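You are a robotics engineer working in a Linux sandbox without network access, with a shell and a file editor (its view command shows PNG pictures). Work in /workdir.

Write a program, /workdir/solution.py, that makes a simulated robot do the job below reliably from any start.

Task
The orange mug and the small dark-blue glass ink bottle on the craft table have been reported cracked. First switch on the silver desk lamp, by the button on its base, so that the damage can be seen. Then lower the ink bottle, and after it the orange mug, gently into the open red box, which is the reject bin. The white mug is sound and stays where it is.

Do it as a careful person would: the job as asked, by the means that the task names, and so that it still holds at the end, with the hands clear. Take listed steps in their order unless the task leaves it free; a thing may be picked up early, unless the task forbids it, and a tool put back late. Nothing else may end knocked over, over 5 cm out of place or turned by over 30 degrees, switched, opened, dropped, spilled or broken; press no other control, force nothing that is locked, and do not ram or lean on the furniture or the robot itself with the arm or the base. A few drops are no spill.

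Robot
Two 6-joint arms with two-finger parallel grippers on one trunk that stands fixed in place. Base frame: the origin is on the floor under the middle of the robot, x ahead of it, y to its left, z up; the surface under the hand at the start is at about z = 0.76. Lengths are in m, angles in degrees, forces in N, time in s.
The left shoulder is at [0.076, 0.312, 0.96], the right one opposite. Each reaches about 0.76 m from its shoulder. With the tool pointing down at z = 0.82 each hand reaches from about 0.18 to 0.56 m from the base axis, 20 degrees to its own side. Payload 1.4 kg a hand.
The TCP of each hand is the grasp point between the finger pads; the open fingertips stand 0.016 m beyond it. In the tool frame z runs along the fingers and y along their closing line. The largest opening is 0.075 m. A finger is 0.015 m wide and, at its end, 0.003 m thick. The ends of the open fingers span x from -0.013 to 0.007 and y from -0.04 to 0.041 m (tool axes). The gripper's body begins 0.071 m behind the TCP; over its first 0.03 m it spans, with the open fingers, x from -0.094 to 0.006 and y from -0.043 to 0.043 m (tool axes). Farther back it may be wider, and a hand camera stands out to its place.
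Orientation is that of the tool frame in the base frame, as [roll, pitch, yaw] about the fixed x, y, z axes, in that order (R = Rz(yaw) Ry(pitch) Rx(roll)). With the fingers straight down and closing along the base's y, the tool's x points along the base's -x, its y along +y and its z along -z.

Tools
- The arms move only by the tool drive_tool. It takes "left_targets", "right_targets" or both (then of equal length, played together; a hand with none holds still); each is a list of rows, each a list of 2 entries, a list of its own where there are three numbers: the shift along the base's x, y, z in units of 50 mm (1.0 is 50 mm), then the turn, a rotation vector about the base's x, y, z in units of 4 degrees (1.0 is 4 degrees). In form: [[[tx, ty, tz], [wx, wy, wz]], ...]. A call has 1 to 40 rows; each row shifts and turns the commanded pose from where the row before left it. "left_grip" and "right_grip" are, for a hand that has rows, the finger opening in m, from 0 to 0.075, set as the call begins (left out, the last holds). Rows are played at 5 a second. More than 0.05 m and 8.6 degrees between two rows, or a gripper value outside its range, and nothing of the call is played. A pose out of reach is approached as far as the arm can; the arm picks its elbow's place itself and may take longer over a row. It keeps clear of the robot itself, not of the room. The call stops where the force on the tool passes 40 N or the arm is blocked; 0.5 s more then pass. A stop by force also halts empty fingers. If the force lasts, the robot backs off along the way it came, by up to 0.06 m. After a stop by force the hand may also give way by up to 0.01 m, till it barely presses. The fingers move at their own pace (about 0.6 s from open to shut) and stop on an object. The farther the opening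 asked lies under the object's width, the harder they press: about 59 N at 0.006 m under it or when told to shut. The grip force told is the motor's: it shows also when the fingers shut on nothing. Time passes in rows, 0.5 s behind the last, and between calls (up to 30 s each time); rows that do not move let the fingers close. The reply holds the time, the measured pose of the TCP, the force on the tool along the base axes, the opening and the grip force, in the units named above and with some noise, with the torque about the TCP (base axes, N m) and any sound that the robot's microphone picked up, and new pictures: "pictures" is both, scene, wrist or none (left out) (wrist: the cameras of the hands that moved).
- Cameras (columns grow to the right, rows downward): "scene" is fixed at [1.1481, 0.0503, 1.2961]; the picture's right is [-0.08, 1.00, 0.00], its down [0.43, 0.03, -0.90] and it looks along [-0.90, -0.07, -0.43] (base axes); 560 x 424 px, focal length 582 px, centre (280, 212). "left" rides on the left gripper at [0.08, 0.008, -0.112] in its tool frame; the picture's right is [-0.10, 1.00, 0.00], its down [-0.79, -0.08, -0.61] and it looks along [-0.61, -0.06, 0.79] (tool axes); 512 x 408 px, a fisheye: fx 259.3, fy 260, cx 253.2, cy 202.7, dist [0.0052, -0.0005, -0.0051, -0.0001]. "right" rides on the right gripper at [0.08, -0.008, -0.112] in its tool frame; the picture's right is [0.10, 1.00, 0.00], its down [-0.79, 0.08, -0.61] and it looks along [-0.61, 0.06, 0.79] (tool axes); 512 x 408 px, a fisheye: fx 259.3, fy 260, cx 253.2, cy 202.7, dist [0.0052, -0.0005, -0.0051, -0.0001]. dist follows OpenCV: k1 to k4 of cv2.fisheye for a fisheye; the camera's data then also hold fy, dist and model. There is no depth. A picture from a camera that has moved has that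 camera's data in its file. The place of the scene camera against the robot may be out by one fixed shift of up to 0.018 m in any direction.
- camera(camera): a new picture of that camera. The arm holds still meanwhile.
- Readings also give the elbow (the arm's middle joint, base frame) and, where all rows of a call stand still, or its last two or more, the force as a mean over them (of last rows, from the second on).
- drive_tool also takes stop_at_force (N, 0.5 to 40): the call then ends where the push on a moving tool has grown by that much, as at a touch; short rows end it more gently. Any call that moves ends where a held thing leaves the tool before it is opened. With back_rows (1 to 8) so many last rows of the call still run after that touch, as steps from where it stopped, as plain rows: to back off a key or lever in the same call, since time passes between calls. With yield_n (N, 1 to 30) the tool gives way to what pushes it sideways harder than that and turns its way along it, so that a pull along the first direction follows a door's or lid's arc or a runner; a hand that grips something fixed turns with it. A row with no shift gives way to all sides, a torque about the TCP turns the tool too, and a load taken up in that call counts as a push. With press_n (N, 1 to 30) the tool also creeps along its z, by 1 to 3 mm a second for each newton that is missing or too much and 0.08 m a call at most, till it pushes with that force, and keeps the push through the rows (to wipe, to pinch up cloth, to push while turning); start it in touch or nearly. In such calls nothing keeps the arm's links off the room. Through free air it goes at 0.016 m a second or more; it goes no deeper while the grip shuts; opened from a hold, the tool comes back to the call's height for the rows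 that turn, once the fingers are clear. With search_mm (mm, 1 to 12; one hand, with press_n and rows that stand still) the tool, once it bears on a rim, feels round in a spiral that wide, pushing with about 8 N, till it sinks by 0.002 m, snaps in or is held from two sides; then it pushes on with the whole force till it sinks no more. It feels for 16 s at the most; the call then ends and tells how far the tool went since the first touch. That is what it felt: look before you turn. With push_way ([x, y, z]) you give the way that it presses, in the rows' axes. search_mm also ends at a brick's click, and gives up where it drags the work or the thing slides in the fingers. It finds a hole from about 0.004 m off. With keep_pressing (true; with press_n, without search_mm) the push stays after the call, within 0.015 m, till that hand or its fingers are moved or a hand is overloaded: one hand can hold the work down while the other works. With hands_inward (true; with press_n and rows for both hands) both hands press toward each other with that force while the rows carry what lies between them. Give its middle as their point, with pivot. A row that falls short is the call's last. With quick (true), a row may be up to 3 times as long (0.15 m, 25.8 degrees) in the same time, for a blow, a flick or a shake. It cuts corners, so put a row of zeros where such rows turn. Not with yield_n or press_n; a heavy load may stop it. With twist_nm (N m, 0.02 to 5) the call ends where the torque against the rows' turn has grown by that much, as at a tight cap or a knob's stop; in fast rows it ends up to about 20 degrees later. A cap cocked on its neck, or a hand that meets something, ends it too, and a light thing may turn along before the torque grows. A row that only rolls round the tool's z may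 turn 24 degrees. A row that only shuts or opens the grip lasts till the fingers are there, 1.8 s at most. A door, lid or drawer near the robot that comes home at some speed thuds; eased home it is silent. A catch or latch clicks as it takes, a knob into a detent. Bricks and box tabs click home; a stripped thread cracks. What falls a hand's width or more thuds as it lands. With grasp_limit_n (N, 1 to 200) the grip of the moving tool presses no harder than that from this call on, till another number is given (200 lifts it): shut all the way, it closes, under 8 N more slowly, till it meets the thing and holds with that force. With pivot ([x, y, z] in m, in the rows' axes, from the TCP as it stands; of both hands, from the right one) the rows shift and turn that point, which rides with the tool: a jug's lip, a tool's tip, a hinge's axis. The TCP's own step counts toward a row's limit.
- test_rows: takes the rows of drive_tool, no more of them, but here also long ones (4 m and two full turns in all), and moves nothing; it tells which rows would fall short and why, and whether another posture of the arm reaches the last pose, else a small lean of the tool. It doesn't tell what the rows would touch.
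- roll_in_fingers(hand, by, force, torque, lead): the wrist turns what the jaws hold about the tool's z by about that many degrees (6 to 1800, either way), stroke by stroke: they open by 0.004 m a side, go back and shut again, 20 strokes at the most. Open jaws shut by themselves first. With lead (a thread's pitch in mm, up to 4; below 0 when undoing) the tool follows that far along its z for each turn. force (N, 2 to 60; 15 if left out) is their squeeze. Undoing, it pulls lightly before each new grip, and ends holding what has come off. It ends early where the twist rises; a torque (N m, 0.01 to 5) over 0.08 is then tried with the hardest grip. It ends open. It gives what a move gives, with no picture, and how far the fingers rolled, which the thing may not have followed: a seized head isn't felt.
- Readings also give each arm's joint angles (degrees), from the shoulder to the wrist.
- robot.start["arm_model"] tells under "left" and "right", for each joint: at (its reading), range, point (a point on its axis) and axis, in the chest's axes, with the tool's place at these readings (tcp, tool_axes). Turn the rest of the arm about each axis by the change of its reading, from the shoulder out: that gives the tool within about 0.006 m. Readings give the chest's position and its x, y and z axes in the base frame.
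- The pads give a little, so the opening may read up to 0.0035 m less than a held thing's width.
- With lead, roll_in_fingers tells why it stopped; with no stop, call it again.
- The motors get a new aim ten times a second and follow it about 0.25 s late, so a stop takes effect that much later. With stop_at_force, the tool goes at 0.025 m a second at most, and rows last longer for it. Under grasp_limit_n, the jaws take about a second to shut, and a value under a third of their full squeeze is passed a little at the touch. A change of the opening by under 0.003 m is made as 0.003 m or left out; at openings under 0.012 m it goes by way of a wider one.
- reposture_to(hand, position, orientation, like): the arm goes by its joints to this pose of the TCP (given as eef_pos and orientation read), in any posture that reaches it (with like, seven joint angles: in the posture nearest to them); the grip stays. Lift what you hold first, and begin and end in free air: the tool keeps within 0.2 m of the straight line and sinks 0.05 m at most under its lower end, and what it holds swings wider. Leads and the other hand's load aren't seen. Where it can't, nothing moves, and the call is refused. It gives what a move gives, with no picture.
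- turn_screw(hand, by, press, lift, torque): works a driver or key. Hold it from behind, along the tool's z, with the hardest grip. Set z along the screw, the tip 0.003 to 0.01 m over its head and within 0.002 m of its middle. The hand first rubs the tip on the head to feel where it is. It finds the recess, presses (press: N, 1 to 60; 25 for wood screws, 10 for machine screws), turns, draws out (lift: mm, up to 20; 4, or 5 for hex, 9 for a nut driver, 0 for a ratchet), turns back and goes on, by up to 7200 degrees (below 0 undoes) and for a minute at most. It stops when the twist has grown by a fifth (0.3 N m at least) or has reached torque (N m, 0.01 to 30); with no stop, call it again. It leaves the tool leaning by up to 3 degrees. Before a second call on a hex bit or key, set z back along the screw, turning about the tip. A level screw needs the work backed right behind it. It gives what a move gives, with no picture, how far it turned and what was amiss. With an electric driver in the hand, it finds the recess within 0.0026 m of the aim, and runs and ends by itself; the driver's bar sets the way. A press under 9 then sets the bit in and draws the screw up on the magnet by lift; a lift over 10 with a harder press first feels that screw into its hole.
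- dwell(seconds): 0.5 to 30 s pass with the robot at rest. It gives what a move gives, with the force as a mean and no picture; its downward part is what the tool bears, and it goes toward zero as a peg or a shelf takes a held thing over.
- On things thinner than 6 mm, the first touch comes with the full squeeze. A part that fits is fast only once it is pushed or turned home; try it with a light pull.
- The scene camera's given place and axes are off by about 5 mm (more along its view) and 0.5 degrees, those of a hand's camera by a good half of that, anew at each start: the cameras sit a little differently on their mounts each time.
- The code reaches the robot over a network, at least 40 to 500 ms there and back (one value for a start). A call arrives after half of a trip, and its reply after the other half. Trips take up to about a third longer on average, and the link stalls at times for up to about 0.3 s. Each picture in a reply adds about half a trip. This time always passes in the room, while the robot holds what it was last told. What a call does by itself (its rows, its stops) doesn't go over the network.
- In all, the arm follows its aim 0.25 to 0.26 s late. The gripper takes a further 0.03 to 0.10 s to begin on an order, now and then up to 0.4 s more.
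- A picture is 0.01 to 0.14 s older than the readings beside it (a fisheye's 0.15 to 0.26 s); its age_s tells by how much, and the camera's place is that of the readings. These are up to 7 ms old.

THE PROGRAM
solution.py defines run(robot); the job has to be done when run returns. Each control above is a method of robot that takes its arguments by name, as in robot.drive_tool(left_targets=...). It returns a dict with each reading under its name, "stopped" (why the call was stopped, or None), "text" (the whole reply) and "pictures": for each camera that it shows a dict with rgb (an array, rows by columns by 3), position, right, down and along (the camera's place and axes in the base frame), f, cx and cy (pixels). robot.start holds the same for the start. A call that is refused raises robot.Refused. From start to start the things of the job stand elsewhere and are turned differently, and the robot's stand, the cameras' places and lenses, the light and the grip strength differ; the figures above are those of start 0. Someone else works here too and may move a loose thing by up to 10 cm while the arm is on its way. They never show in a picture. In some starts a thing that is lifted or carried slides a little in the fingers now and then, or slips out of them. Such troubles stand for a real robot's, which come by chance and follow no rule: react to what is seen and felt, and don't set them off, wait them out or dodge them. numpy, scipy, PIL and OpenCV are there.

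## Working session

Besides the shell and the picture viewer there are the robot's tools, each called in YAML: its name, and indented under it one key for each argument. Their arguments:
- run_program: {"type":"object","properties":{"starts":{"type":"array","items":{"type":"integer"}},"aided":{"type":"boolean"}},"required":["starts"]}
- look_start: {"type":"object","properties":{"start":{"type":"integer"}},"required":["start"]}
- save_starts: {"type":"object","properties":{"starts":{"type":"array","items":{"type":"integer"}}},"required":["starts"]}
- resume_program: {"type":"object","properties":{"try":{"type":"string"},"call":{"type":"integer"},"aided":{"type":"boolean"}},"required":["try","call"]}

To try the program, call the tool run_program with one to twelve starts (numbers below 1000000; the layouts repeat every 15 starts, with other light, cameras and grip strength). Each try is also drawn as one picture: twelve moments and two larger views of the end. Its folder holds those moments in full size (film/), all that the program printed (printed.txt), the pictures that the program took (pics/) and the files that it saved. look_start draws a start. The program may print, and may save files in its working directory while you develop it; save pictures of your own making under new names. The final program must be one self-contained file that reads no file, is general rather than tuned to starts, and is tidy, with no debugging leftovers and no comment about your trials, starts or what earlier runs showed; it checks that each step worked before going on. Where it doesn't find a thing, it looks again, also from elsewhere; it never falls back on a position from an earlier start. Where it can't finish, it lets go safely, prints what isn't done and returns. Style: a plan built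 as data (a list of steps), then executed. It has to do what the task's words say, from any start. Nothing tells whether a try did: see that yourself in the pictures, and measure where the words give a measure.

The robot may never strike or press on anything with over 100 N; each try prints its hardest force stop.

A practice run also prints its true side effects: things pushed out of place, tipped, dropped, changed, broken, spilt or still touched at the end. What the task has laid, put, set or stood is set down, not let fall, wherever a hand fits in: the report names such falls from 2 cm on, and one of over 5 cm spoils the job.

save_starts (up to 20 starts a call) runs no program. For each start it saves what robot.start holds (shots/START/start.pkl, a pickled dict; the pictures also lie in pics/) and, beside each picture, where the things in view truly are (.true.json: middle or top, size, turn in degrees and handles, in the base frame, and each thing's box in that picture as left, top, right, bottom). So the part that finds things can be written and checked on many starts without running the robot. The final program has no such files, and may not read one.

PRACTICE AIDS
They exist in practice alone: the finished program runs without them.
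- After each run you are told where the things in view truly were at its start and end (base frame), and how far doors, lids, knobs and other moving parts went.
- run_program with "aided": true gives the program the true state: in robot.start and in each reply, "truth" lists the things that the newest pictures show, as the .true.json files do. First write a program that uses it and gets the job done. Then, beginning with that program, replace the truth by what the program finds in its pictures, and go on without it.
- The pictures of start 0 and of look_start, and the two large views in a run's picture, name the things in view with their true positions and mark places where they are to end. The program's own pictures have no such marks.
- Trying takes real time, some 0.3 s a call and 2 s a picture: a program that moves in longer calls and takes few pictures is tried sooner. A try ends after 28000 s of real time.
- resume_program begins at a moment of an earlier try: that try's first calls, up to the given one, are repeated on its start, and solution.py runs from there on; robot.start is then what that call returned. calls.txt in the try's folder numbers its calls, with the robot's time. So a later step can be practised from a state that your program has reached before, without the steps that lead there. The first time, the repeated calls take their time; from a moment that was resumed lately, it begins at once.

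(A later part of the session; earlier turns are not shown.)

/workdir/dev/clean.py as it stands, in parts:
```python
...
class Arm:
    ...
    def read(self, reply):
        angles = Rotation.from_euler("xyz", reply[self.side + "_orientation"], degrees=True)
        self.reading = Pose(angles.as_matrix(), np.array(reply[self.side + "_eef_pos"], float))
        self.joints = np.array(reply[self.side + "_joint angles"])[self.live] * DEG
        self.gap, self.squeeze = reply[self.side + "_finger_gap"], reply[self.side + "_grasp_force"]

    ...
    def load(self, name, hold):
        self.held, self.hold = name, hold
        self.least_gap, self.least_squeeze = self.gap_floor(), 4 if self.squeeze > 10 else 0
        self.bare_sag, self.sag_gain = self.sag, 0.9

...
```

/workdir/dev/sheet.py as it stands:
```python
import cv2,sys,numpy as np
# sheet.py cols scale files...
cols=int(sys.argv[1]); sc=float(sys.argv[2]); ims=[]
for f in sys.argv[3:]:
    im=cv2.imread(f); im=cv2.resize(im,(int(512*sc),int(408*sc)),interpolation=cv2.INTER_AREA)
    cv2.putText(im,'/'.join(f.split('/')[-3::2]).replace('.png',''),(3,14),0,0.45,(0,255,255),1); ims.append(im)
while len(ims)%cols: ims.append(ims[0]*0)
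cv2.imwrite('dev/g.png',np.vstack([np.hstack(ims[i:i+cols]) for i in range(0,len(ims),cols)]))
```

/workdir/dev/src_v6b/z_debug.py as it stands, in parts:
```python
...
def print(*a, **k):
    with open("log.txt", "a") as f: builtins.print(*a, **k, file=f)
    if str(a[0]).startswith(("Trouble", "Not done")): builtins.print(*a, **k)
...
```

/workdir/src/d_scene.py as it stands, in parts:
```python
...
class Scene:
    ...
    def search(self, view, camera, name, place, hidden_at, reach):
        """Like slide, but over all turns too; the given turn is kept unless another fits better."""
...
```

run_program:
  starts: [400,401,402,403,404,405,406,407,408,409,410,411]

```text
start 400: the program ran to its end; ended at 145 s after 86 calls; force stops 0; side effects: none; picture: runs/038_start400/film.png
truly, at the start (base frame, m): desk lamp switch middle [0.403, 0.227, 0.782], slid to -0.0 (shut 0.0, open 0.002); blue ink bottle middle [0.37, 0.06, 0.794], turned -90.0 degrees; open gift box middle [0.351, -0.155, 0.8], turned -10.0 degrees; gift mug middle [0.509, 0.08, 0.805], turned 0.0 degrees; transfer mug middle [0.449, -0.34, 0.805], turned 0.0 degrees; roll of washi tape middle [0.6, -0.28, 0.767], turned -90.0 degrees; roll of washi tape middle [0.6, -0.18, 0.767], turned -90.0 degrees; roll of washi tape middle [0.63, -0.23, 0.767], turned -90.0 degrees; memo pad middle [0.64, -0.4, 0.764], turned -91.0 degrees; desk lamp middle [0.45, 0.299, 0.988], turned -180.0 degrees; marker pen middle [0.59, -0.04, 0.769], turned -82.0 degrees; memo pad middle [0.65, -0.51, 0.764], turned -94.0 degrees; lid middle [0.37, 0.06, 0.823], turned -90.0 degrees; pencil middle [0.635, -0.04, 0.764], turned -95.0 degrees; wooden gift tag middle [0.78, -0.3,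 0.762], turned -94.0 degrees; wooden gift tag middle [0.78, -0.23, 0.762], turned -88.0 degrees
truly, at the end (base frame, m): desk lamp switch middle [0.403, 0.227, 0.782], slid to -0.0 (shut 0.0, open 0.002); blue ink bottle middle [0.332, -0.192, 0.798], turned -46.0 degrees; open gift box middle [0.351, -0.155, 0.8], turned -10.0 degrees; gift mug middle [0.356, -0.122, 0.809], turned -14.0 degrees; lid middle [0.332, -0.192, 0.827], turned -46.0 degrees; desk lamp middle [0.45, 0.299, 0.988], turned -180.0 degrees; transfer mug middle [0.449, -0.34, 0.805], turned 0.0 degrees; invitation box middle [0.65, 0.42, 0.766], turned -91.0 degrees
truly, parts that move: desk lamp switch slides from 0 (shut) to 2 (open) mm: -0 at the start, -0 to 1.2 on the way, -0 at the end
Done: find the things on the table
Done: switch on the desk lamp
Done: take the left hand clear
Done: lower the ink bottle into the red box
Done: lower the orange mug into the red box
Done: take the right hand clear

start 401: the program ran to its end; ended at 239 s after 120 calls; force stops 0; side effects: craft marker was pushed out of place; picture: runs/038_start401/film.png
truly, at the start (base frame, m): desk lamp switch middle [0.403, 0.127, 0.782], slid to -0.0 (shut 0.0, open 0.002); blue ink bottle middle [0.37, -0.04, 0.794], turned -90.0 degrees; open gift box middle [0.438, -0.261, 0.8], turned 105.0 degrees; gift mug middle [0.489, -0.059, 0.805], turned -27.0 degrees; desk lamp middle [0.45, 0.199, 0.988], turned 180.0 degrees; lid middle [0.37, -0.04, 0.823], turned -90.0 degrees; transfer mug middle [0.449, -0.44, 0.805], turned 0.0 degrees; invitation box middle [0.635, 0.15, 0.766], turned -93.0 degrees; invitation box middle [0.65, 0.32, 0.766], turned -91.0 degrees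; roll of washi tape middle [0.6, -0.28, 0.767], turned -90.0 degrees; marker pen middle [0.59, -0.14, 0.769], turned -82.0 degrees; glue stick middle [0.61, -0.02, 0.808], turned -90.0 degrees; roll of washi tape middle [0.6, -0.38, 0.767], turned -90.0 degrees; roll of washi tape middle [0.63, -0.33, 0.767], turned -90.0 degrees; pulp coaster middle [0.62, 0.5, 0.761], turned -90.0 degrees; pencil middle [0.635, -0.14, 0.764], turned -95.0 degrees
truly, at the end (base frame, m): desk lamp switch middle [0.403, 0.127, 0.782], slid to -0.0 (shut 0.0, open 0.002); blue ink bottle middle [0.395, -0.258, 0.798], turned -83.0 degrees; open gift box middle [0.438, -0.263, 0.8], turned 104.0 degrees; gift mug middle [0.463, -0.267, 0.809], turned -65.0 degrees; lid middle [0.395, -0.258, 0.827], turned -83.0 degrees; desk lamp middle [0.45, 0.199, 0.988], turned 180.0 degrees; transfer mug middle [0.449, -0.44, 0.805], turned 0.0 degrees; pulp coaster middle [0.62, 0.5, 0.761], turned -90.0 degrees
truly, parts that move: desk lamp switch slides from 0 (shut) to 2 (open) mm: -0 at the start, -0 to 1.5 on the way, -0 at the end
Done: find the things on the table
Done: switch on the desk lamp
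Done: take the left hand clear
Done: lower the ink bottle into the red box
Trouble (lower the orange mug into the red box): the mug slipped out of the fingers
Done: lower the orange mug into the red box
Done: take the right hand clear

start 402: the program ran to its end; ended at 147 s after 87 calls; force stops 0; side effects: none; picture: runs/038_start402/film.png
truly, at the start (base frame, m): desk lamp switch middle [0.453, 0.227, 0.782], slid to -0.0 (shut 0.0, open 0.002); blue ink bottle middle [0.42, 0.06, 0.794], turned -90.0 degrees; open gift box middle [0.439, -0.145, 0.8], turned 55.0 degrees; gift mug middle [0.525, 0.028, 0.805], turned -5.0 degrees; lid middle [0.42, 0.06, 0.823], turned -90.0 degrees; desk lamp middle [0.5, 0.299, 0.988], turned -180.0 degrees; transfer mug middle [0.499, -0.34, 0.805], turned 0.0 degrees; glue stick middle [0.66, 0.08, 0.808], turned -90.0 degrees
truly, at the end (base frame, m): desk lamp switch middle [0.453, 0.227, 0.782], slid to -0.0 (shut 0.0, open 0.002); blue ink bottle middle [0.472, -0.123, 0.798], turned -51.0 degrees; open gift box middle [0.439, -0.145, 0.8], turned 55.0 degrees; gift mug middle [0.415, -0.168, 0.809], turned -58.0 degrees; desk lamp middle [0.5, 0.299, 0.988], turned -180.0 degrees; lid middle [0.472, -0.123, 0.827], turned -51.0 degrees; transfer mug middle [0.499, -0.34, 0.805], turned 0.0 degrees
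truly, parts that move: desk lamp switch slides from 0 (shut) to 2 (open) mm: -0 at the start, -0 to 1.2 on the way, -0 at the end
Done: find the things on the table
Done: switch on the desk lamp
Done: take the left hand clear
Done: lower the ink bottle into the red box
Done: lower the orange mug into the red box
Done: take the right hand clear

start 403: the program ran to its end; ended at 156 s after 83 calls; force stops 0; side effects: none; picture: runs/038_start403/film.png
truly, at the start (base frame, m): desk lamp switch middle [0.402, 0.179, 0.782], slid to -0.0 (shut 0.0, open 0.002); blue ink bottle middle [0.37, 0.01, 0.794], turned -90.0 degrees; open gift box middle [0.411, -0.164, 0.8], turned -109.0 degrees; gift mug middle [0.484, 0.004, 0.805], turned 8.0 degrees; lid middle [0.37, 0.01, 0.823], turned -90.0 degrees; desk lamp middle [0.451, 0.25, 0.988], turned 179.0 degrees; transfer mug middle [0.449, -0.39, 0.805], turned 0.0 degrees; marker pen middle [0.59, -0.09, 0.769], turned -82.0 degrees; roll of washi tape middle [0.6, -0.23, 0.767], turned -90.0 degrees; roll of washi tape middle [0.6, -0.33, 0.767], turned -90.0 degrees; glue stick middle [0.61, 0.03, 0.808], turned -90.0 degrees; roll of washi tape middle [0.63, -0.28, 0.767], turned -90.0 degrees; pencil middle [0.635, -0.09, 0.764], turned -95.0 degrees
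truly, at the end (base frame, m): desk lamp switch middle [0.402, 0.179, 0.782], slid to -0.0 (shut 0.0, open 0.002); blue ink bottle middle [0.369, -0.166, 0.798], turned -104.0 degrees; open gift box middle [0.411, -0.164, 0.8], turned -109.0 degrees; gift mug middle [0.449, -0.154, 0.809], turned -58.0 degrees; lid middle [0.369, -0.166, 0.827], turned -104.0 degrees; desk lamp middle [0.451, 0.25, 0.988], turned 179.0 degrees; transfer mug middle [0.449, -0.39, 0.805], turned 0.0 degrees; invitation box middle [0.65, 0.37, 0.766], turned -91.0 degrees
truly, parts that move: desk lamp switch slides from 0 (shut) to 2 (open) mm: -0 at the start, -0 to 0.5 on the way, -0 at the end
Done: find the things on the table
Done: switch on the desk lamp
Done: take the left hand clear
Done: lower the ink bottle into the red box
Done: lower the orange mug into the red box
Done: take the right hand clear

start 404: the program ran to its end; ended at 137 s after 82 calls; force stops 0; side effects: none; picture: runs/038_start404/film.png
truly, at the start (base frame, m): desk lamp switch middle [0.403, 0.129, 0.782], slid to -0.0 (shut 0.0, open 0.002); blue ink bottle middle [0.37, -0.04, 0.794], turned -90.0 degrees; open gift box middle [0.368, -0.194, 0.8], turned 112.0 degrees; gift mug middle [0.509, -0.02, 0.805], turned 0.0 degrees; desk lamp middle [0.451, 0.2, 0.988], turned 179.0 degrees; lid middle [0.37, -0.04, 0.823], turned -90.0 degrees; invitation box middle [0.635, 0.15, 0.766], turned -93.0 degrees; invitation box middle [0.65, 0.32, 0.766], turned -91.0 degrees; transfer mug middle [0.449, -0.44, 0.805], turned 0.0 degrees; marker pen middle [0.59, -0.14, 0.769], turned -82.0 degrees; glue stick middle [0.61, -0.02, 0.808], turned -90.0 degrees; pulp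 coaster middle [0.62, 0.5, 0.761], turned -90.0 degrees; roll of washi tape middle [0.6, -0.28, 0.767], turned -90.0 degrees; pencil middle [0.635, -0.14, 0.764], turned -95.0 degrees
truly, at the end (base frame, m): desk lamp switch middle [0.403, 0.129, 0.782], slid to -0.0 (shut 0.0, open 0.002); blue ink bottle middle [0.338, -0.223, 0.798], turned -158.0 degrees; open gift box middle [0.368, -0.194, 0.8], turned 112.0 degrees; gift mug middle [0.403, -0.17, 0.809], turned -42.0 degrees; lid middle [0.338, -0.223, 0.827], turned -158.0 degrees; desk lamp middle [0.451, 0.2, 0.988], turned 179.0 degrees; transfer mug middle [0.449, -0.44, 0.805], turned 0.0 degrees; pulp coaster middle [0.62, 0.5, 0.761], turned -90.0 degrees
truly, parts that move: desk lamp switch slides from 0 (shut) to 2 (open) mm: -0 at the start, -0 to -0 on the way, -0 at the end
Done: find the things on the table
Done: switch on the desk lamp
Done: take the left hand clear
Done: lower the ink bottle into the red box
Done: lower the orange mug into the red box
Done: take the right hand clear

start 405: the program ran to its end; ended at 150 s after 88 calls; force stops 0; side effects: none; picture: runs/038_start405/film.png
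truly, at the start (base frame, m): desk lamp switch middle [0.453, 0.227, 0.782], slid to -0.0 (shut 0.0, open 0.002); blue ink bottle middle [0.42, 0.06, 0.794], turned -90.0 degrees; open gift box middle [0.466, -0.138, 0.8], turned 173.0 degrees; gift mug middle [0.523, 0.052, 0.805], turned -167.0 degrees; transfer mug middle [0.499, -0.34, 0.805], turned 0.0 degrees; roll of washi tape middle [0.65, -0.28, 0.767], turned -90.0 degrees; roll of washi tape middle [0.65, -0.18, 0.767], turned -90.0 degrees; roll of washi tape middle [0.68, -0.23, 0.767], turned -90.0 degrees; memo pad middle [0.69, -0.4, 0.764], turned -91.0 degrees; desk lamp middle [0.5, 0.299, 0.988], turned -180.0 degrees; lid middle [0.42, 0.06, 0.823], turned -90.0 degrees; marker pen middle [0.64, -0.04, 0.769], turned -82.0 degrees; memo pad middle [0.7, -0.51, 0.764], turned -94.0 degrees; pencil middle [0.685, -0.04, 0.764], turned -95.0 degrees
truly, at the end (base frame, m): desk lamp switch middle [0.453, 0.227, 0.782], slid to -0.0 (shut 0.0, open 0.002); blue ink bottle middle [0.426, -0.14, 0.798], turned -84.0 degrees; open gift box middle [0.466, -0.138, 0.8], turned 173.0 degrees; gift mug middle [0.481, -0.108, 0.809], turned 164.0 degrees; lid middle [0.426, -0.14, 0.827], turned -84.0 degrees; desk lamp middle [0.5, 0.299, 0.988], turned 180.0 degrees; transfer mug middle [0.499, -0.34, 0.805], turned 0.0 degrees
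truly, parts that move: desk lamp switch slides from 0 (shut) to 2 (open) mm: -0 at the start, -0 to 1.6 on the way, -0 at the end
Done: find the things on the table
Done: switch on the desk lamp
Done: take the left hand clear
Done: lower the ink bottle into the red box
Done: lower the orange mug into the red box
Done: take the right hand clear

start 406: the program ran to its end; ended at 169 s after 82 calls; force stops 0; side effects: none; picture: runs/038_start406/film.png
truly, at the start (base frame, m): desk lamp switch middle [0.403, 0.177, 0.782], slid to -0.0 (shut 0.0, open 0.002); blue ink bottle middle [0.37, 0.01, 0.794], turned -90.0 degrees; open gift box middle [0.432, -0.226, 0.8], turned 176.0 degrees; gift mug middle [0.509, 0.03, 0.805], turned 0.0 degrees; desk lamp middle [0.45, 0.249, 0.988], turned 180.0 degrees; lid middle [0.37, 0.01, 0.823], turned -90.0 degrees; transfer mug middle [0.449, -0.39, 0.805], turned 0.0 degrees; invitation box middle [0.635, 0.2, 0.766], turned -93.0 degrees; marker pen middle [0.59, -0.09, 0.769], turned -82.0 degrees; glue stick middle [0.61, 0.03, 0.808], turned -90.0 degrees
truly, at the end (base frame, m): desk lamp switch middle [0.403, 0.177, 0.782], slid to -0.0 (shut 0.0, open 0.002); blue ink bottle middle [0.402, -0.219, 0.798], turned -139.0 degrees; open gift box middle [0.432, -0.226, 0.8], turned 176.0 degrees; gift mug middle [0.485, -0.212, 0.809], turned -62.0 degrees; lid middle [0.402, -0.219, 0.827], turned -139.0 degrees; desk lamp middle [0.45, 0.249, 0.988], turned 180.0 degrees; transfer mug middle [0.449, -0.39, 0.805], turned 0.0 degrees; invitation box middle [0.65, 0.37, 0.766], turned -91.0 degrees
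truly, parts that move: desk lamp switch slides from 0 (shut) to 2 (open) mm: -0 at the start, -0 to 0.4 on the way, -0 at the end
Done: find the things on the table
Done: switch on the desk lamp
Done: take the left hand clear
Done: lower the ink bottle into the red box
Done: lower the orange mug into the red box
Done: take the right hand clear

start 407: the program ran to its end; ended at 158 s after 84 calls; force stops 0; side effects: none; picture: runs/038_start407/film.png
truly, at the start (base frame, m): desk lamp switch middle [0.353, 0.127, 0.782], slid to -0.0 (shut 0.0, open 0.002); blue ink bottle middle [0.32, -0.04, 0.794], turned -90.0 degrees; open gift box middle [0.314, -0.239, 0.8], turned -53.0 degrees; gift mug middle [0.459, -0.02, 0.805], turned 0.0 degrees; lid middle [0.32, -0.04, 0.823], turned -90.0 degrees; transfer mug middle [0.399, -0.44, 0.805], turned 0.0 degrees; marker pen middle [0.54, -0.14, 0.769], turned -82.0 degrees; desk lamp middle [0.4, 0.199, 0.988], turned 180.0 degrees; roll of washi tape middle [0.55, -0.28, 0.767], turned -90.0 degrees; glue stick middle [0.56, -0.02, 0.808], turned -90.0 degrees; pencil middle [0.585, -0.14, 0.764], turned -95.0 degrees; roll of washi tape middle [0.55, -0.38, 0.767], turned -90.0 degrees; roll of washi tape middle [0.58, -0.33, 0.767], turned -90.0 degrees; pulp coaster middle [0.57, 0.5, 0.761], turned -90.0 degrees
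truly, at the end (base frame, m): desk lamp switch middle [0.353, 0.127, 0.782], slid to -0.0 (shut 0.0, open 0.002); blue ink bottle middle [0.293, -0.275, 0.798], turned -69.0 degrees; open gift box middle [0.314, -0.239, 0.8], turned -53.0 degrees; gift mug middle [0.341, -0.207, 0.809], turned -21.0 degrees; lid middle [0.293, -0.275, 0.827], turned -69.0 degrees; desk lamp middle [0.4, 0.199, 0.988], turned 180.0 degrees; transfer mug middle [0.399, -0.44, 0.805], turned 0.0 degrees; pulp coaster middle [0.57, 0.5, 0.761], turned -90.0 degrees; invitation box middle [0.6, 0.32, 0.766], turned -91.0 degrees; marker pen middle [0.54, -0.14, 0.769], turned -82.0 degrees; roll of washi tape middle [0.55, -0.28, 0.767], turned -90.0 degrees; glue stick middle [0.56, -0.02, 0.808], turned -90.0 degrees
truly, parts that move: desk lamp switch slides from 0 (shut) to 2 (open) mm: -0 at the start, -0 to 1.2 on the way, -0 at the end
Done: find the things on the table
Done: switch on the desk lamp
Done: take the left hand clear
Done: lower the ink bottle into the red box
Done: lower the orange mug into the red box
Done: take the right hand clear

start 408: the program ran to its end; ended at 133 s after 80 calls; force stops 0; side effects: none; picture: runs/038_start408/film.png
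truly, at the start (base frame, m): desk lamp switch middle [0.403, 0.227, 0.782], slid to -0.0 (shut 0.0, open 0.002); blue ink bottle middle [0.37, 0.06, 0.794], turned -90.0 degrees; open gift box middle [0.354, -0.178, 0.8], turned -7.0 degrees; gift mug middle [0.488, 0.023, 0.805], turned 89.0 degrees; desk lamp middle [0.45, 0.299, 0.988], turned 180.0 degrees; lid middle [0.37, 0.06, 0.823], turned -90.0 degrees; transfer mug middle [0.449, -0.34, 0.805], turned 0.0 degrees; invitation box middle [0.635, 0.25, 0.766], turned -93.0 degrees; marker pen middle [0.59, -0.04, 0.769], turned -82.0 degrees; glue stick middle [0.61, 0.08, 0.808], turned -90.0 degrees; roll of washi tape middle [0.6, -0.18, 0.767], turned -90.0 degrees
truly, at the end (base frame, m): desk lamp switch middle [0.403, 0.227, 0.782], slid to -0.0 (shut 0.0, open 0.002); blue ink bottle middle [0.39, -0.196, 0.798], turned -148.0 degrees; open gift box middle [0.354, -0.178, 0.8], turned -7.0 degrees; gift mug middle [0.352, -0.147, 0.809], turned 22.0 degrees; desk lamp middle [0.45, 0.299, 0.988], turned 180.0 degrees; lid middle [0.39, -0.196, 0.827], turned -148.0 degrees; transfer mug middle [0.449, -0.34, 0.805], turned 0.0 degrees; invitation box middle [0.65, 0.42, 0.766], turned -91.0 degrees
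truly, parts that move: desk lamp switch slides from 0 (shut) to 2 (open) mm: -0 at the start, -0 to 0.8 on the way, -0 at the end
Done: find the things on the table
Done: switch on the desk lamp
Done: take the left hand clear
Done: lower the ink bottle into the red box
Done: lower the orange mug into the red box
Done: take the right hand clear

start 409: the program ran to its end; ended at 202 s after 117 calls; force stops 0; side effects: craft glue tipped; craft glue was pushed out of place; picture: runs/038_start409/film.png
truly, at the start (base frame, m): desk lamp switch middle [0.453, 0.227, 0.782], slid to -0.0 (shut 0.0, open 0.002); blue ink bottle middle [0.42, 0.06, 0.794], turned -90.0 degrees; open gift box middle [0.455, -0.15, 0.8], turned 43.0 degrees; gift mug middle [0.559, 0.08, 0.805], turned 0.0 degrees; transfer mug middle [0.499, -0.34, 0.805], turned 0.0 degrees; roll of washi tape middle [0.65, -0.28, 0.767], turned -90.0 degrees; roll of washi tape middle [0.65, -0.18, 0.767], turned -90.0 degrees; roll of washi tape middle [0.68, -0.23, 0.767], turned -90.0 degrees; memo pad middle [0.69, -0.4, 0.764], turned -91.0 degrees; lid middle [0.42, 0.06, 0.823], turned -90.0 degrees; desk lamp middle [0.5, 0.299, 0.988], turned -180.0 degrees; marker pen middle [0.64, -0.04, 0.769], turned -82.0 degrees; memo pad middle [0.7, -0.51, 0.764], turned -94.0 degrees; pencil middle [0.685, -0.04, 0.764], turned -95.0 degrees; wooden gift tag middle [0.83, -0.3, 0.762], turned -94.0 degrees
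truly, at the end (base frame, m): desk lamp switch middle [0.453, 0.227, 0.782], slid to -0.0 (shut 0.0, open 0.002); blue ink bottle middle [0.418, -0.168, 0.798], turned -82.0 degrees; open gift box middle [0.455, -0.15, 0.8], turned 43.0 degrees; gift mug middle [0.483, -0.121, 0.809], turned -38.0 degrees; lid middle [0.418, -0.168, 0.827], turned -82.0 degrees; desk lamp middle [0.5, 0.299, 0.988], turned -180.0 degrees; transfer mug middle [0.499, -0.34, 0.805], turned 0.0 degrees
truly, parts that move: desk lamp switch slides from 0 (shut) to 2 (open) mm: -0 at the start, -0 to 1.4 on the way, -0 at the end
Done: find the things on the table
Done: switch on the desk lamp
Done: take the left hand clear
Done: lower the ink bottle into the red box
Trouble (lower the orange mug into the red box): the mug slipped out of the fingers
Done: lower the orange mug into the red box
Done: take the right hand clear

start 410: the program ran to its end; ended at 189 s after 99 calls; force stops 0; side effects: none; picture: runs/038_start410/film.png
truly, at the start (base frame, m): desk lamp switch middle [0.353, 0.127, 0.782], slid to -0.0 (shut 0.0, open 0.002); blue ink bottle middle [0.32, -0.04, 0.794], turned -90.0 degrees; open gift box middle [0.304, -0.175, 0.8], turned 3.0 degrees; gift mug middle [0.459, -0.02, 0.805], turned 0.0 degrees; lid middle [0.32, -0.04, 0.823], turned -90.0 degrees; marker pen middle [0.54, -0.14, 0.769], turned -82.0 degrees; transfer mug middle [0.399, -0.44, 0.805], turned 0.0 degrees; desk lamp middle [0.4, 0.199, 0.988], turned -180.0 degrees; glue stick middle [0.56, -0.02, 0.808], turned -90.0 degrees; roll of washi tape middle [0.55, -0.28, 0.767], turned -90.0 degrees; pencil middle [0.585, -0.14, 0.764], turned -95.0 degrees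; roll of washi tape middle [0.58, -0.33, 0.767], turned -90.0 degrees; roll of washi tape middle [0.55, -0.38, 0.767], turned -90.0 degrees; pulp coaster middle [0.57, 0.5, 0.761], turned -90.0 degrees
truly, at the end (base frame, m): desk lamp switch middle [0.353, 0.127, 0.782], slid to -0.0 (shut 0.0, open 0.002); blue ink bottle middle [0.265, -0.164, 0.798], turned -164.0 degrees; open gift box middle [0.304, -0.175, 0.8], turned 3.0 degrees; gift mug middle [0.349, -0.169, 0.809], turned -62.0 degrees; lid middle [0.265, -0.164, 0.827], turned -164.0 degrees; desk lamp middle [0.4, 0.199, 0.988], turned -180.0 degrees; transfer mug middle [0.399, -0.44, 0.805], turned 0.0 degrees; pulp coaster middle [0.57, 0.5, 0.761], turned -90.0 degrees; invitation box middle [0.6, 0.32, 0.766], turned -91.0 degrees; marker pen middle [0.54, -0.14, 0.769], turned -82.0 degrees; roll of washi tape middle [0.55, -0.28, 0.767], turned -90.0 degrees; glue stick middle [0.56, -0.02, 0.808], turned -90.0 degrees
truly, parts that move: desk lamp switch slides from 0 (shut) to 2 (open) mm: -0 at the start, -0 to 1.8 on the way, -0 at the end
Done: find the things on the table
Done: switch on the desk lamp
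Done: take the left hand clear
Done: lower the ink bottle into the red box
Trouble (lower the orange mug into the red box): the mug slipped out of the fingers
Done: lower the orange mug into the red box
Done: take the right hand clear

start 411: the program ran to its end; ended at 143 s after 81 calls; force stops 0; side effects: none; picture: runs/038_start411/film.png
truly, at the start (base frame, m): desk lamp switch middle [0.453, 0.127, 0.782], slid to -0.0 (shut 0.0, open 0.002); blue ink bottle middle [0.42, -0.04, 0.794], turned -90.0 degrees; open gift box middle [0.482, -0.229, 0.8], turned 112.0 degrees; gift mug middle [0.559, -0.02, 0.805], turned 0.0 degrees; lid middle [0.42, -0.04, 0.823], turned -90.0 degrees; desk lamp middle [0.5, 0.199, 0.988], turned 180.0 degrees; transfer mug middle [0.499, -0.44, 0.805], turned 0.0 degrees; marker pen middle [0.64, -0.14, 0.769], turned -82.0 degrees; glue stick middle [0.66, -0.02, 0.808], turned -90.0 degrees
truly, at the end (base frame, m): desk lamp switch middle [0.453, 0.127, 0.782], slid to -0.0 (shut 0.0, open 0.002); blue ink bottle middle [0.45, -0.234, 0.798], turned -102.0 degrees; open gift box middle [0.482, -0.229, 0.8], turned 112.0 degrees; gift mug middle [0.514, -0.198, 0.809], turned -47.0 degrees; lid middle [0.45, -0.234, 0.827], turned -102.0 degrees; desk lamp middle [0.5, 0.199, 0.988], turned 180.0 degrees; transfer mug middle [0.499, -0.44, 0.805], turned 0.0 degrees
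truly, parts that move: desk lamp switch slides from 0 (shut) to 2 (open) mm: -0 at the start, -0 to 1 on the way, -0 at the end
Done: find the things on the table
Done: switch on the desk lamp
Done: take the left hand clear
Done: lower the ink bottle into the red box
Done: lower the orange mug into the red box
Done: take the right hand clear
```

View /workdir/runs/038_start401/film.png

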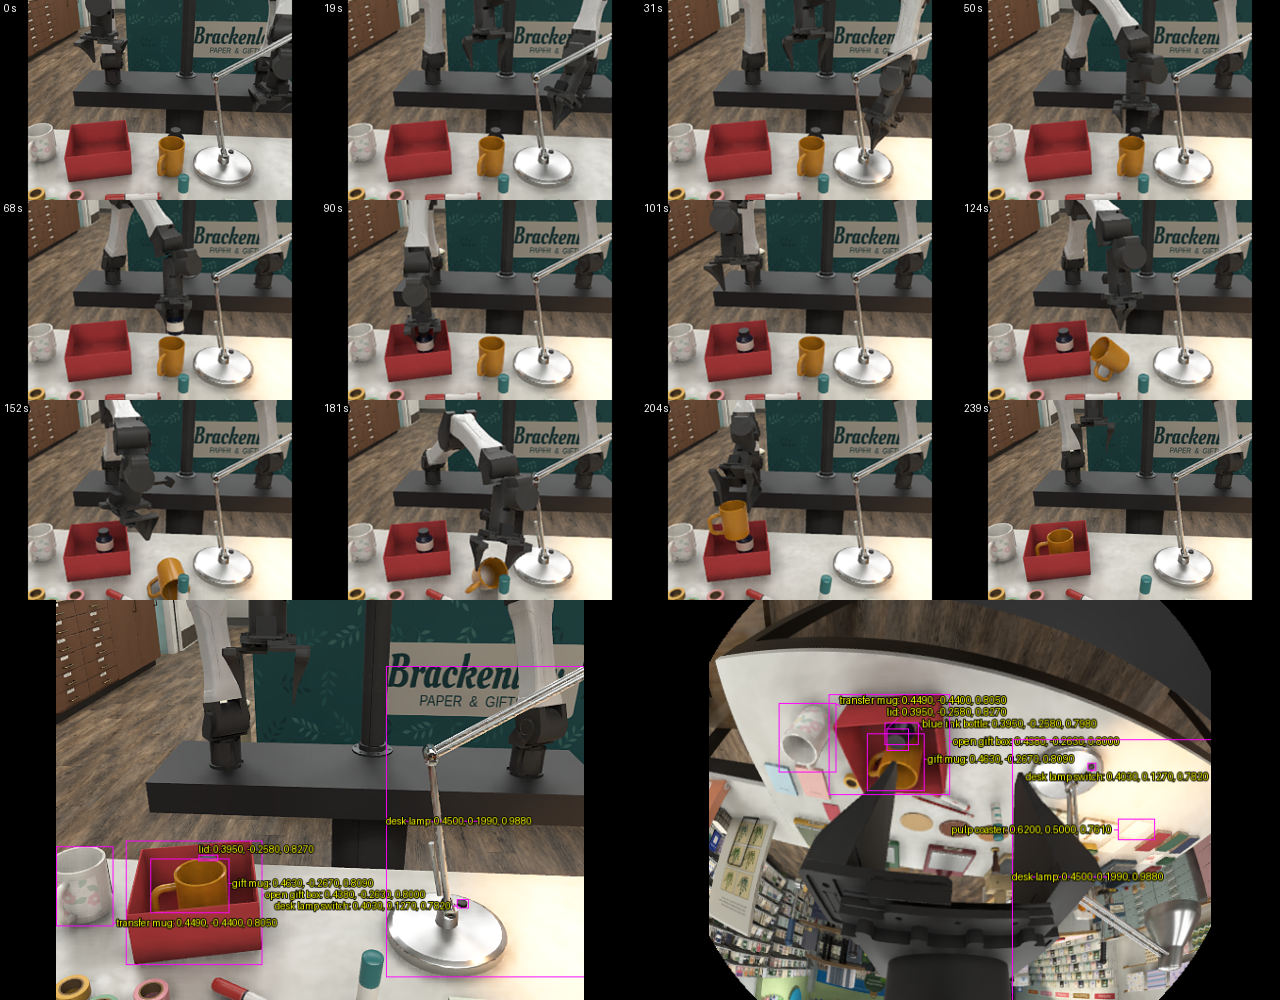

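View /workdir/runs/038_start409/film.png

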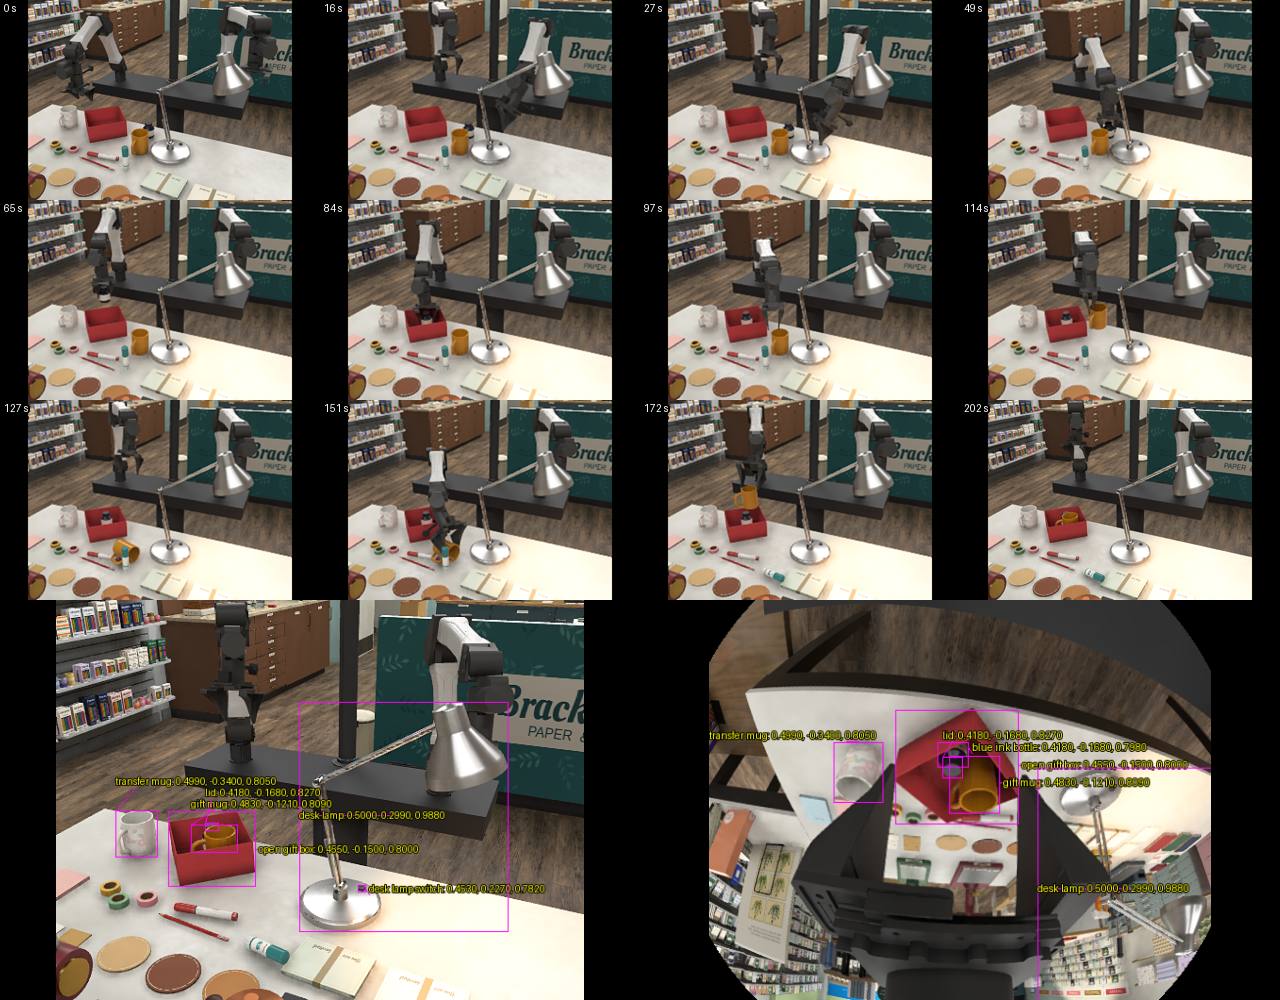

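```bash
cd /workdir; for s in 401 409 410; do echo == $s; sed -n 58,90p runs/038_start$s/calls.txt | awk '{printf "%s:%s%s ", $1,$2,substr($4,1,1)}'; echo; ls runs/038_start$s/pics | grep png | tr '\n' ' '; echo; done
```

```text
== 401
58:108.8c 59:111.3d 60:113.3d 61:113.7c 62:116.2d 63:118.3d 64:120.2d 65:122.2d 66:124.5d 67:125.9d 68:129.6d 69:130.0c 70:134.7d 71:135.1c 72:139.0d 73:139.4c 74:143.1d 75:143.5c 76:147.0d 77:147.3c 78:150.6d 79:152.4d 80:152.8c 81:157.7d 82:158.1c 83:161.4d 84:161.8c 85:164.1d 86:165.8d 87:167.7d 88:169.6d 89:171.5d 90:171.8c 
000_left.png 000_right.png 000_scene.png 001_left.png 002_right.png 004_right.png 007_right.png 011_left.png 013_left.png 016_left.png 018_left.png 019_left.png 027_left.png 034_right.png 037_right.png 040_right.png 050_right.png 053_right.png 055_right.png 060_right.png 070_right.png 072_right.png 075_right.png 078_right.png 088_right.png 091_right.png 093_right.png 096_right.png 098_right.png 102_right.png 104_right.png 107_right.png 114_right.png 126_right.png 128_right.png 133_right.png 135_right.png 140_right.png 148_right.png 
== 409
58:96.7c 59:98.8d 60:100.6d 61:102.2d 62:102.3c 63:104.4d 64:106.2d 65:107.8d 66:109.4d 67:111.3d 68:113.9d 69:115.5d 70:115.6c 71:119.0d 72:120.2d 73:123.5d 74:123.5c 75:126.5d 76:126.6c 77:131.4d 78:131.5c 79:133.4d 80:133.5c 81:136.6d 82:138.0d 83:138.1c 84:140.0d 85:141.6d 86:143.2d 87:144.8d 88:146.2d 89:146.3c 90:148.8d 
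000_left.png 000_right.png 000_scene.png 001_left.png 002_right.png 006_right.png 008_right.png 011_left.png 013_left.png 016_left.png 021_left.png 022_left.png 028_left.png 033_right.png 036_right.png 039_right.png 048_right.png 051_right.png 053_right.png 058_right.png 068_right.png 070_right.png 073_right.png 078_right.png 088_right.png 093_right.png 095_right.png 098_right.png 101_right.png 104_right.png 111_right.png 123_right.png 126_right.png 130_right.png 135_right.png 143_right.png 
== 410
58:109.1d 59:109.4c 60:112.0d 61:114.0d 62:115.8d 63:118.5d 64:119.8d 65:122.0d 66:125.6d 67:125.9c 68:129.9d 69:130.2c 70:132.4d 71:132.6c 72:135.6d 73:135.8c 74:138.3d 75:140.3d 76:140.5c 77:143.1d 78:145.1d 79:146.8d 80:148.8d 81:150.8d 82:153.4d 83:153.6c 84:159.4d 85:159.7c 86:163.0d 87:163.3c 88:166.2d 89:168.1d 90:170.1d 
000_left.png 000_right.png 000_scene.png 001_left.png 002_right.png 004_right.png 007_right.png 009_left.png 012_left.png 014_left.png 017_left.png 018_left.png 024_left.png 032_right.png 034_right.png 038_right.png 047_right.png 050_right.png 052_right.png 057_right.png 067_right.png 069_right.png 072_right.png 075_right.png 086_right.png 088_right.png 091_right.png 093_right.png 097_right.png 105_right.png 108_right.png 110_right.png 115_right.png 123_right.png 
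```

```bash
cd /workdir; python3 - <<'E'
import re,glob
for f in sorted(glob.glob('runs/0*/log.txt')):
    L=open(f).read().split('\n')
    for i,l in enumerate(L):
        if l.startswith('Trouble') and 'mug slipped' in l:
            sab=any('SABOTAGE' in x for x in L[max(0,i-9):i])
            last=[x for x in L[:i] if ' r ' in x and ' at [' in x][-1]
            prev=[x for x in L[:i] if 'foot' in x]
            plan=[x for x in L[:i] if x.strip().startswith('plan')][-1]
            mv=[re.search(r'TRULYMOVED mug \[.*?\] \S+',x)[0] for x in L[i:i+14] if 'TRULYMOVED mug' in x]
            tilt=[re.search(r'mug\(.*?\)(TILT[\d.]+)?(LIES\[.*?\])?',x) for x in L[i:i+14] if 'mug(' in x and 'LOOK' in x]
            print(f[5:17],'sab' if sab else 'REAL',re.search(r'r (\S+) at (\[.*?\])',last).group(1,2)[1],'lastfoot',prev[-1].split('foot')[1][:6] if prev else '',plan.strip()[28:52],mv[:1],tilt[0].group(1,2) if tilt else '')
E
```

```text
022_start317 sab [ 0.457 -0.041  1.002] lastfoot  82.7  heading 34 lean 20 room  ['TRULYMOVED mug [  -3. -118.] -29deg'] ('TILT89.0', 'LIES[ 427. -132.  245.]')
022_start318 sab [ 0.508 -0.017  0.967] lastfoot  76.4  heading 34 lean 20 room  ['TRULYMOVED mug [-117.    5.] 14deg'] ('TILT89.0', 'LIES[378.  -2.  10.]')
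022_start319 sab [0.539 0.035 0.997] lastfoot  76.4  ding 30 lean 36 room 14  ['TRULYMOVED mug [  32. -115.] 21deg'] ('TILT89.0', 'LIES[569. -41. -64.]')
022_start320 sab [ 0.451 -0.053  1.004] lastfoot  83.0  heading 34 lean 20 room  ['TRULYMOVED mug [-106.  -31.] -75deg'] ('TILT89.0', 'LIES[333. -50. 188.]')
022_start321 sab [ 0.498 -0.087  0.923] lastfoot  87.8  heading 9 lean 24 room 1 ['TRULYMOVED mug [-9.  0.] -37deg'] ('TILT78.0', 'LIES[528. -33. 223.]')
022_start322 sab [ 0.584 -0.008  0.976] lastfoot  48.0  ding 34 lean 40 room 13  ['TRULYMOVED mug [-52. -14.] 2deg'] (None, None)
023_start203 REAL [0.511 0.051 0.881] lastfoot  5.9  ding 40 lean 28 room 17  ['TRULYMOVED mug [ -3. -22.] 9deg'] (None, None)
023_start300 REAL [0.557 0.021 0.912] lastfoot  29.3  ding 34 lean 36 room 17  ['TRULYMOVED mug [ 16. -26.] -7deg'] (None, None)
023_start311 REAL [ 0.476 -0.089  0.92 ] lastfoot  6.1  heading 19 lean 20 room  ['TRULYMOVED mug [-18. -24.] 2deg'] (None, None)
024_start312 sab [0.451 0.012 0.963] lastfoot  81.7  ding 44 lean 24 room 19  ['TRULYMOVED mug [-43. -39.] -54deg'] (None, None)
024_start315 sab [0.533 0.001 0.907] lastfoot  61.7  ding 34 lean 36 room 17  ['TRULYMOVED mug [-47. -23.] 19deg'] (None, None)
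024_start315 REAL [ 0.486 -0.018  0.946] lastfoot  68.5  ding 34 lean 24 room 17  ['TRULYMOVED mug [-15. -56.] 260deg'] (None, None)
024_start316 sab [ 0.48  -0.026  0.956] lastfoot  89.4  heading 34 lean 20 room  ['TRULYMOVED mug [ 19. -56.] 47deg'] ('TILT89.0', 'LIES[503. -39. -40.]')
024_start319 sab [0.557 0.046 1.017] lastfoot  70.7  ding 30 lean 40 room 13  ['TRULYMOVED mug [  42. -103.] 16deg'] ('TILT89.0', 'LIES[576. -29. -71.]')
024_start321 sab [ 0.5   -0.085  0.926] lastfoot  94.3  heading 9 lean 24 room 1 ['TRULYMOVED mug [-37. -32.] 5deg'] ('TILT34.0', None)
026_start301 sab [ 0.5   -0.008  0.872] lastfoot  34.3  heading 24 lean 20 room  ['TRULYMOVED mug [-18.  -0.] 6deg'] (None, None)
026_start302 sab [ 0.449 -0.053  0.954] lastfoot  110.7 heading 34 lean 20 room  ['TRULYMOVED mug [-168.  -74.] -130deg'] ('TILT89.0', 'LIES[284. -81. 139.]')
026_start303 sab [ 0.497 -0.027  0.955] lastfoot  115.0 heading 34 lean 20 room  ['TRULYMOVED mug [-122.   55.] -14deg'] ('TILT89.0', 'LIES[364.  46. 345.]')
026_start304 sab [0.556 0.048 0.875] lastfoot  35.5  ding 30 lean 36 room 14  ['TRULYMOVED mug [-13. -26.] 51deg'] (None, None)
026_start305 sab [ 0.451 -0.045  0.887] lastfoot  37.7  heading 34 lean 20 room  ['TRULYMOVED mug [-25.  -5.] 24deg'] (None, None)
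026_start306 sab [ 0.539 -0.059  0.908] lastfoot  52.3  heading 9 lean 24 room 1 ['TRULYMOVED mug [ 44. -53.] 47deg'] ('TILT89.0', 'LIES[582. -88. -39.]')
026_start307 sab [0.608 0.006 0.902] lastfoot  59.3  ding 34 lean 40 room 12  ['TRULYMOVED mug [  20. -108.] -12deg'] ('TILT89.0', 'LIES[606. -76. 263.]')
027_start301 REAL [ 0.5   -0.008  0.899] lastfoot  36.5  heading 24 lean 20 room  ['TRULYMOVED mug [ 52. -93.] 22deg'] ('TILT89.0', 'LIES[537. -70. -64.]')
029_start302 sab [ 0.445 -0.053  0.936] lastfoot  95.3  heading 34 lean 20 room  ['TRULYMOVED mug [-88.  42.] 56deg'] ('TILT89.0', 'LIES[329.   6. -24.]')
029_start302 REAL [ 0.344 -0.007  0.847] lastfoot  -32.4 ding -30 lean 26 room 16 [] ('TILT89.0', 'LIES[333.  13. -33.]')
029_start302 REAL [ 0.331 -0.238  0.972] lastfoot  144.1 heading -41 lean 88 room ['TRULYMOVED mug [38. -9.] 26deg'] ('TILT89.0', 'LIES[ 351. -225.   50.]')
029_start306 sab [ 0.506 -0.082  0.903] lastfoot  66.2  heading 9 lean 24 room 1 ['TRULYMOVED mug [67. 30.] -50deg'] ('TILT89.0', 'LIES[559.  -8.  36.]')
029_start307 sab [ 0.586 -0.007  0.924] lastfoot  72.8  ding 34 lean 40 room 12  ['TRULYMOVED mug [  19. -104.] -29deg'] ('TILT89.0', 'LIES[568. -84. 249.]')
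031_start302 sab [ 0.445 -0.052  0.937] lastfoot  95.0  heading 34 lean 20 room  ['TRULYMOVED mug [-96.  46.] 57deg'] ('TILT89.0', 'LIES[326.  11. -24.]')
031_start307 sab [ 0.592 -0.008  0.931] lastfoot  68.6  ding 34 lean 40 room 12  ['TRULYMOVED mug [  16. -102.] -34deg'] ('TILT89.0', 'LIES[568. -85.  63.]')
031_start309 sab [ 0.488 -0.009  0.906] lastfoot  62.8  ding 34 lean 20 room 18  ['TRULYMOVED mug [ 68. -24.] 52deg'] ('TILT89.0', None)
031_start309 REAL [ 0.545 -0.037  0.871] lastfoot  2.9  heading -27 lean 16 room ['TRULYMOVED mug [ 66. -30.] -6deg'] ('TILT77.0', 'LIES[601. -46. -18.]')
035_start362 REAL [ 0.454 -0.047  0.885] lastfoot  6.6  heading 34 lean 20 room  ['TRULYMOVED mug [-10. -34.] 6deg'] (None, None)
036_start375 sab [ 0.519 -0.145  1.021] lastfoot  95.9  heading 4 lean 32 room 1 ['TRULYMOVED mug [ 6. 11.] -7deg'] (None, None)
036_start378 sab [ 0.321 -0.163  1.024] lastfoot  85.7  heading -47 lean 17 room ['TRULYMOVED mug [-7. 11.] 4deg'] (None, 'LIES[ 347. -135.  190.]')
036_start380 REAL [ 0.447 -0.048  0.954] lastfoot  58.0  heading 34 lean 20 room  ['TRULYMOVED mug [ 60. -87.] 44deg'] ('TILT89.0', 'LIES[ 493. -113.  -44.]')
036_start380 sab [ 0.329 -0.153  1.018] lastfoot  88.9  heading 93 lean 18 room  ['TRULYMOVED mug [-52.   4.] -14deg'] ('TILT51.0', None)
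036_start382 sab [ 0.487 -0.172  1.029] lastfoot  96.8  heading 16 lean 39 room  ['TRULYMOVED mug [ 63. -24.] 30deg'] ('TILT47.0', 'LIES[ 536. -175.  -21.]')
036_start384 sab [ 0.427 -0.175  1.015] lastfoot  92.8  heading 20 lean 20 room  ['TRULYMOVED mug [15.  9.] 17deg'] (None, None)
```

```bash
cd /workdir/dev; ls ../runs/038_start409/film; python3 sheet.py 4 1 ../runs/038_start409/pics/{078,088,093,095,098,101,104,111}_right.png; python3 - <<'E'
import json,glob
f=sorted(glob.glob('/workdir/shots/*/pics/*scene*.true.json'))[0]
d=json.load(open(f))
for t in (d if isinstance(d,list) else d.get('things',d)):
    if any(k in t['name'] for k in ('glue','marker','pencil','washi','ink','gift mug','invit')): print({k:v for k,v in t.items() if k!='box'})
E
```

```text
00_0s.png
01_16s.png
02_27s.png
03_49s.png
04_65s.png
05_84s.png
06_97s.png
07_114s.png
08_127s.png
09_151s.png
10_172s.png
11_202s.png
{'name': 'blue ink bottle', 'centre': [0.42, 0.06, 0.794], 'size': [0.052, 0.052, 0.068], 'yaw': -90.0, 'tilt': 0, 'foot_top_z': [0.76, 0.828]}
{'name': 'gift mug', 'centre': [0.523, 0.052, 0.805], 'size': [0.109, 0.07, 0.09], 'yaw': -167.0, 'tilt': 0, 'foot_top_z': [0.76, 0.85], 'handles': [[0.477, 0.041, 0.811]]}
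{'name': 'roll of washi tape', 'centre': [0.65, -0.28, 0.767], 'size': [0.042, 0.042, 0.015], 'yaw': -90.0, 'tilt': 0, 'foot_top_z': [0.76, 0.775]}
{'name': 'roll of washi tape', 'centre': [0.65, -0.18, 0.767], 'size': [0.042, 0.042, 0.015], 'yaw': -90.0, 'tilt': 0, 'foot_top_z': [0.76, 0.775]}
{'name': 'roll of washi tape', 'centre': [0.68, -0.23, 0.767], 'size': [0.042, 0.042, 0.015], 'yaw': -90.0, 'tilt': 0, 'foot_top_z': [0.76, 0.775]}
{'name': 'marker pen', 'centre': [0.64, -0.04, 0.769], 'size': [0.135, 0.02, 0.018], 'yaw': -82.0, 'tilt': 0, 'foot_top_z': [0.76, 0.778]}
```

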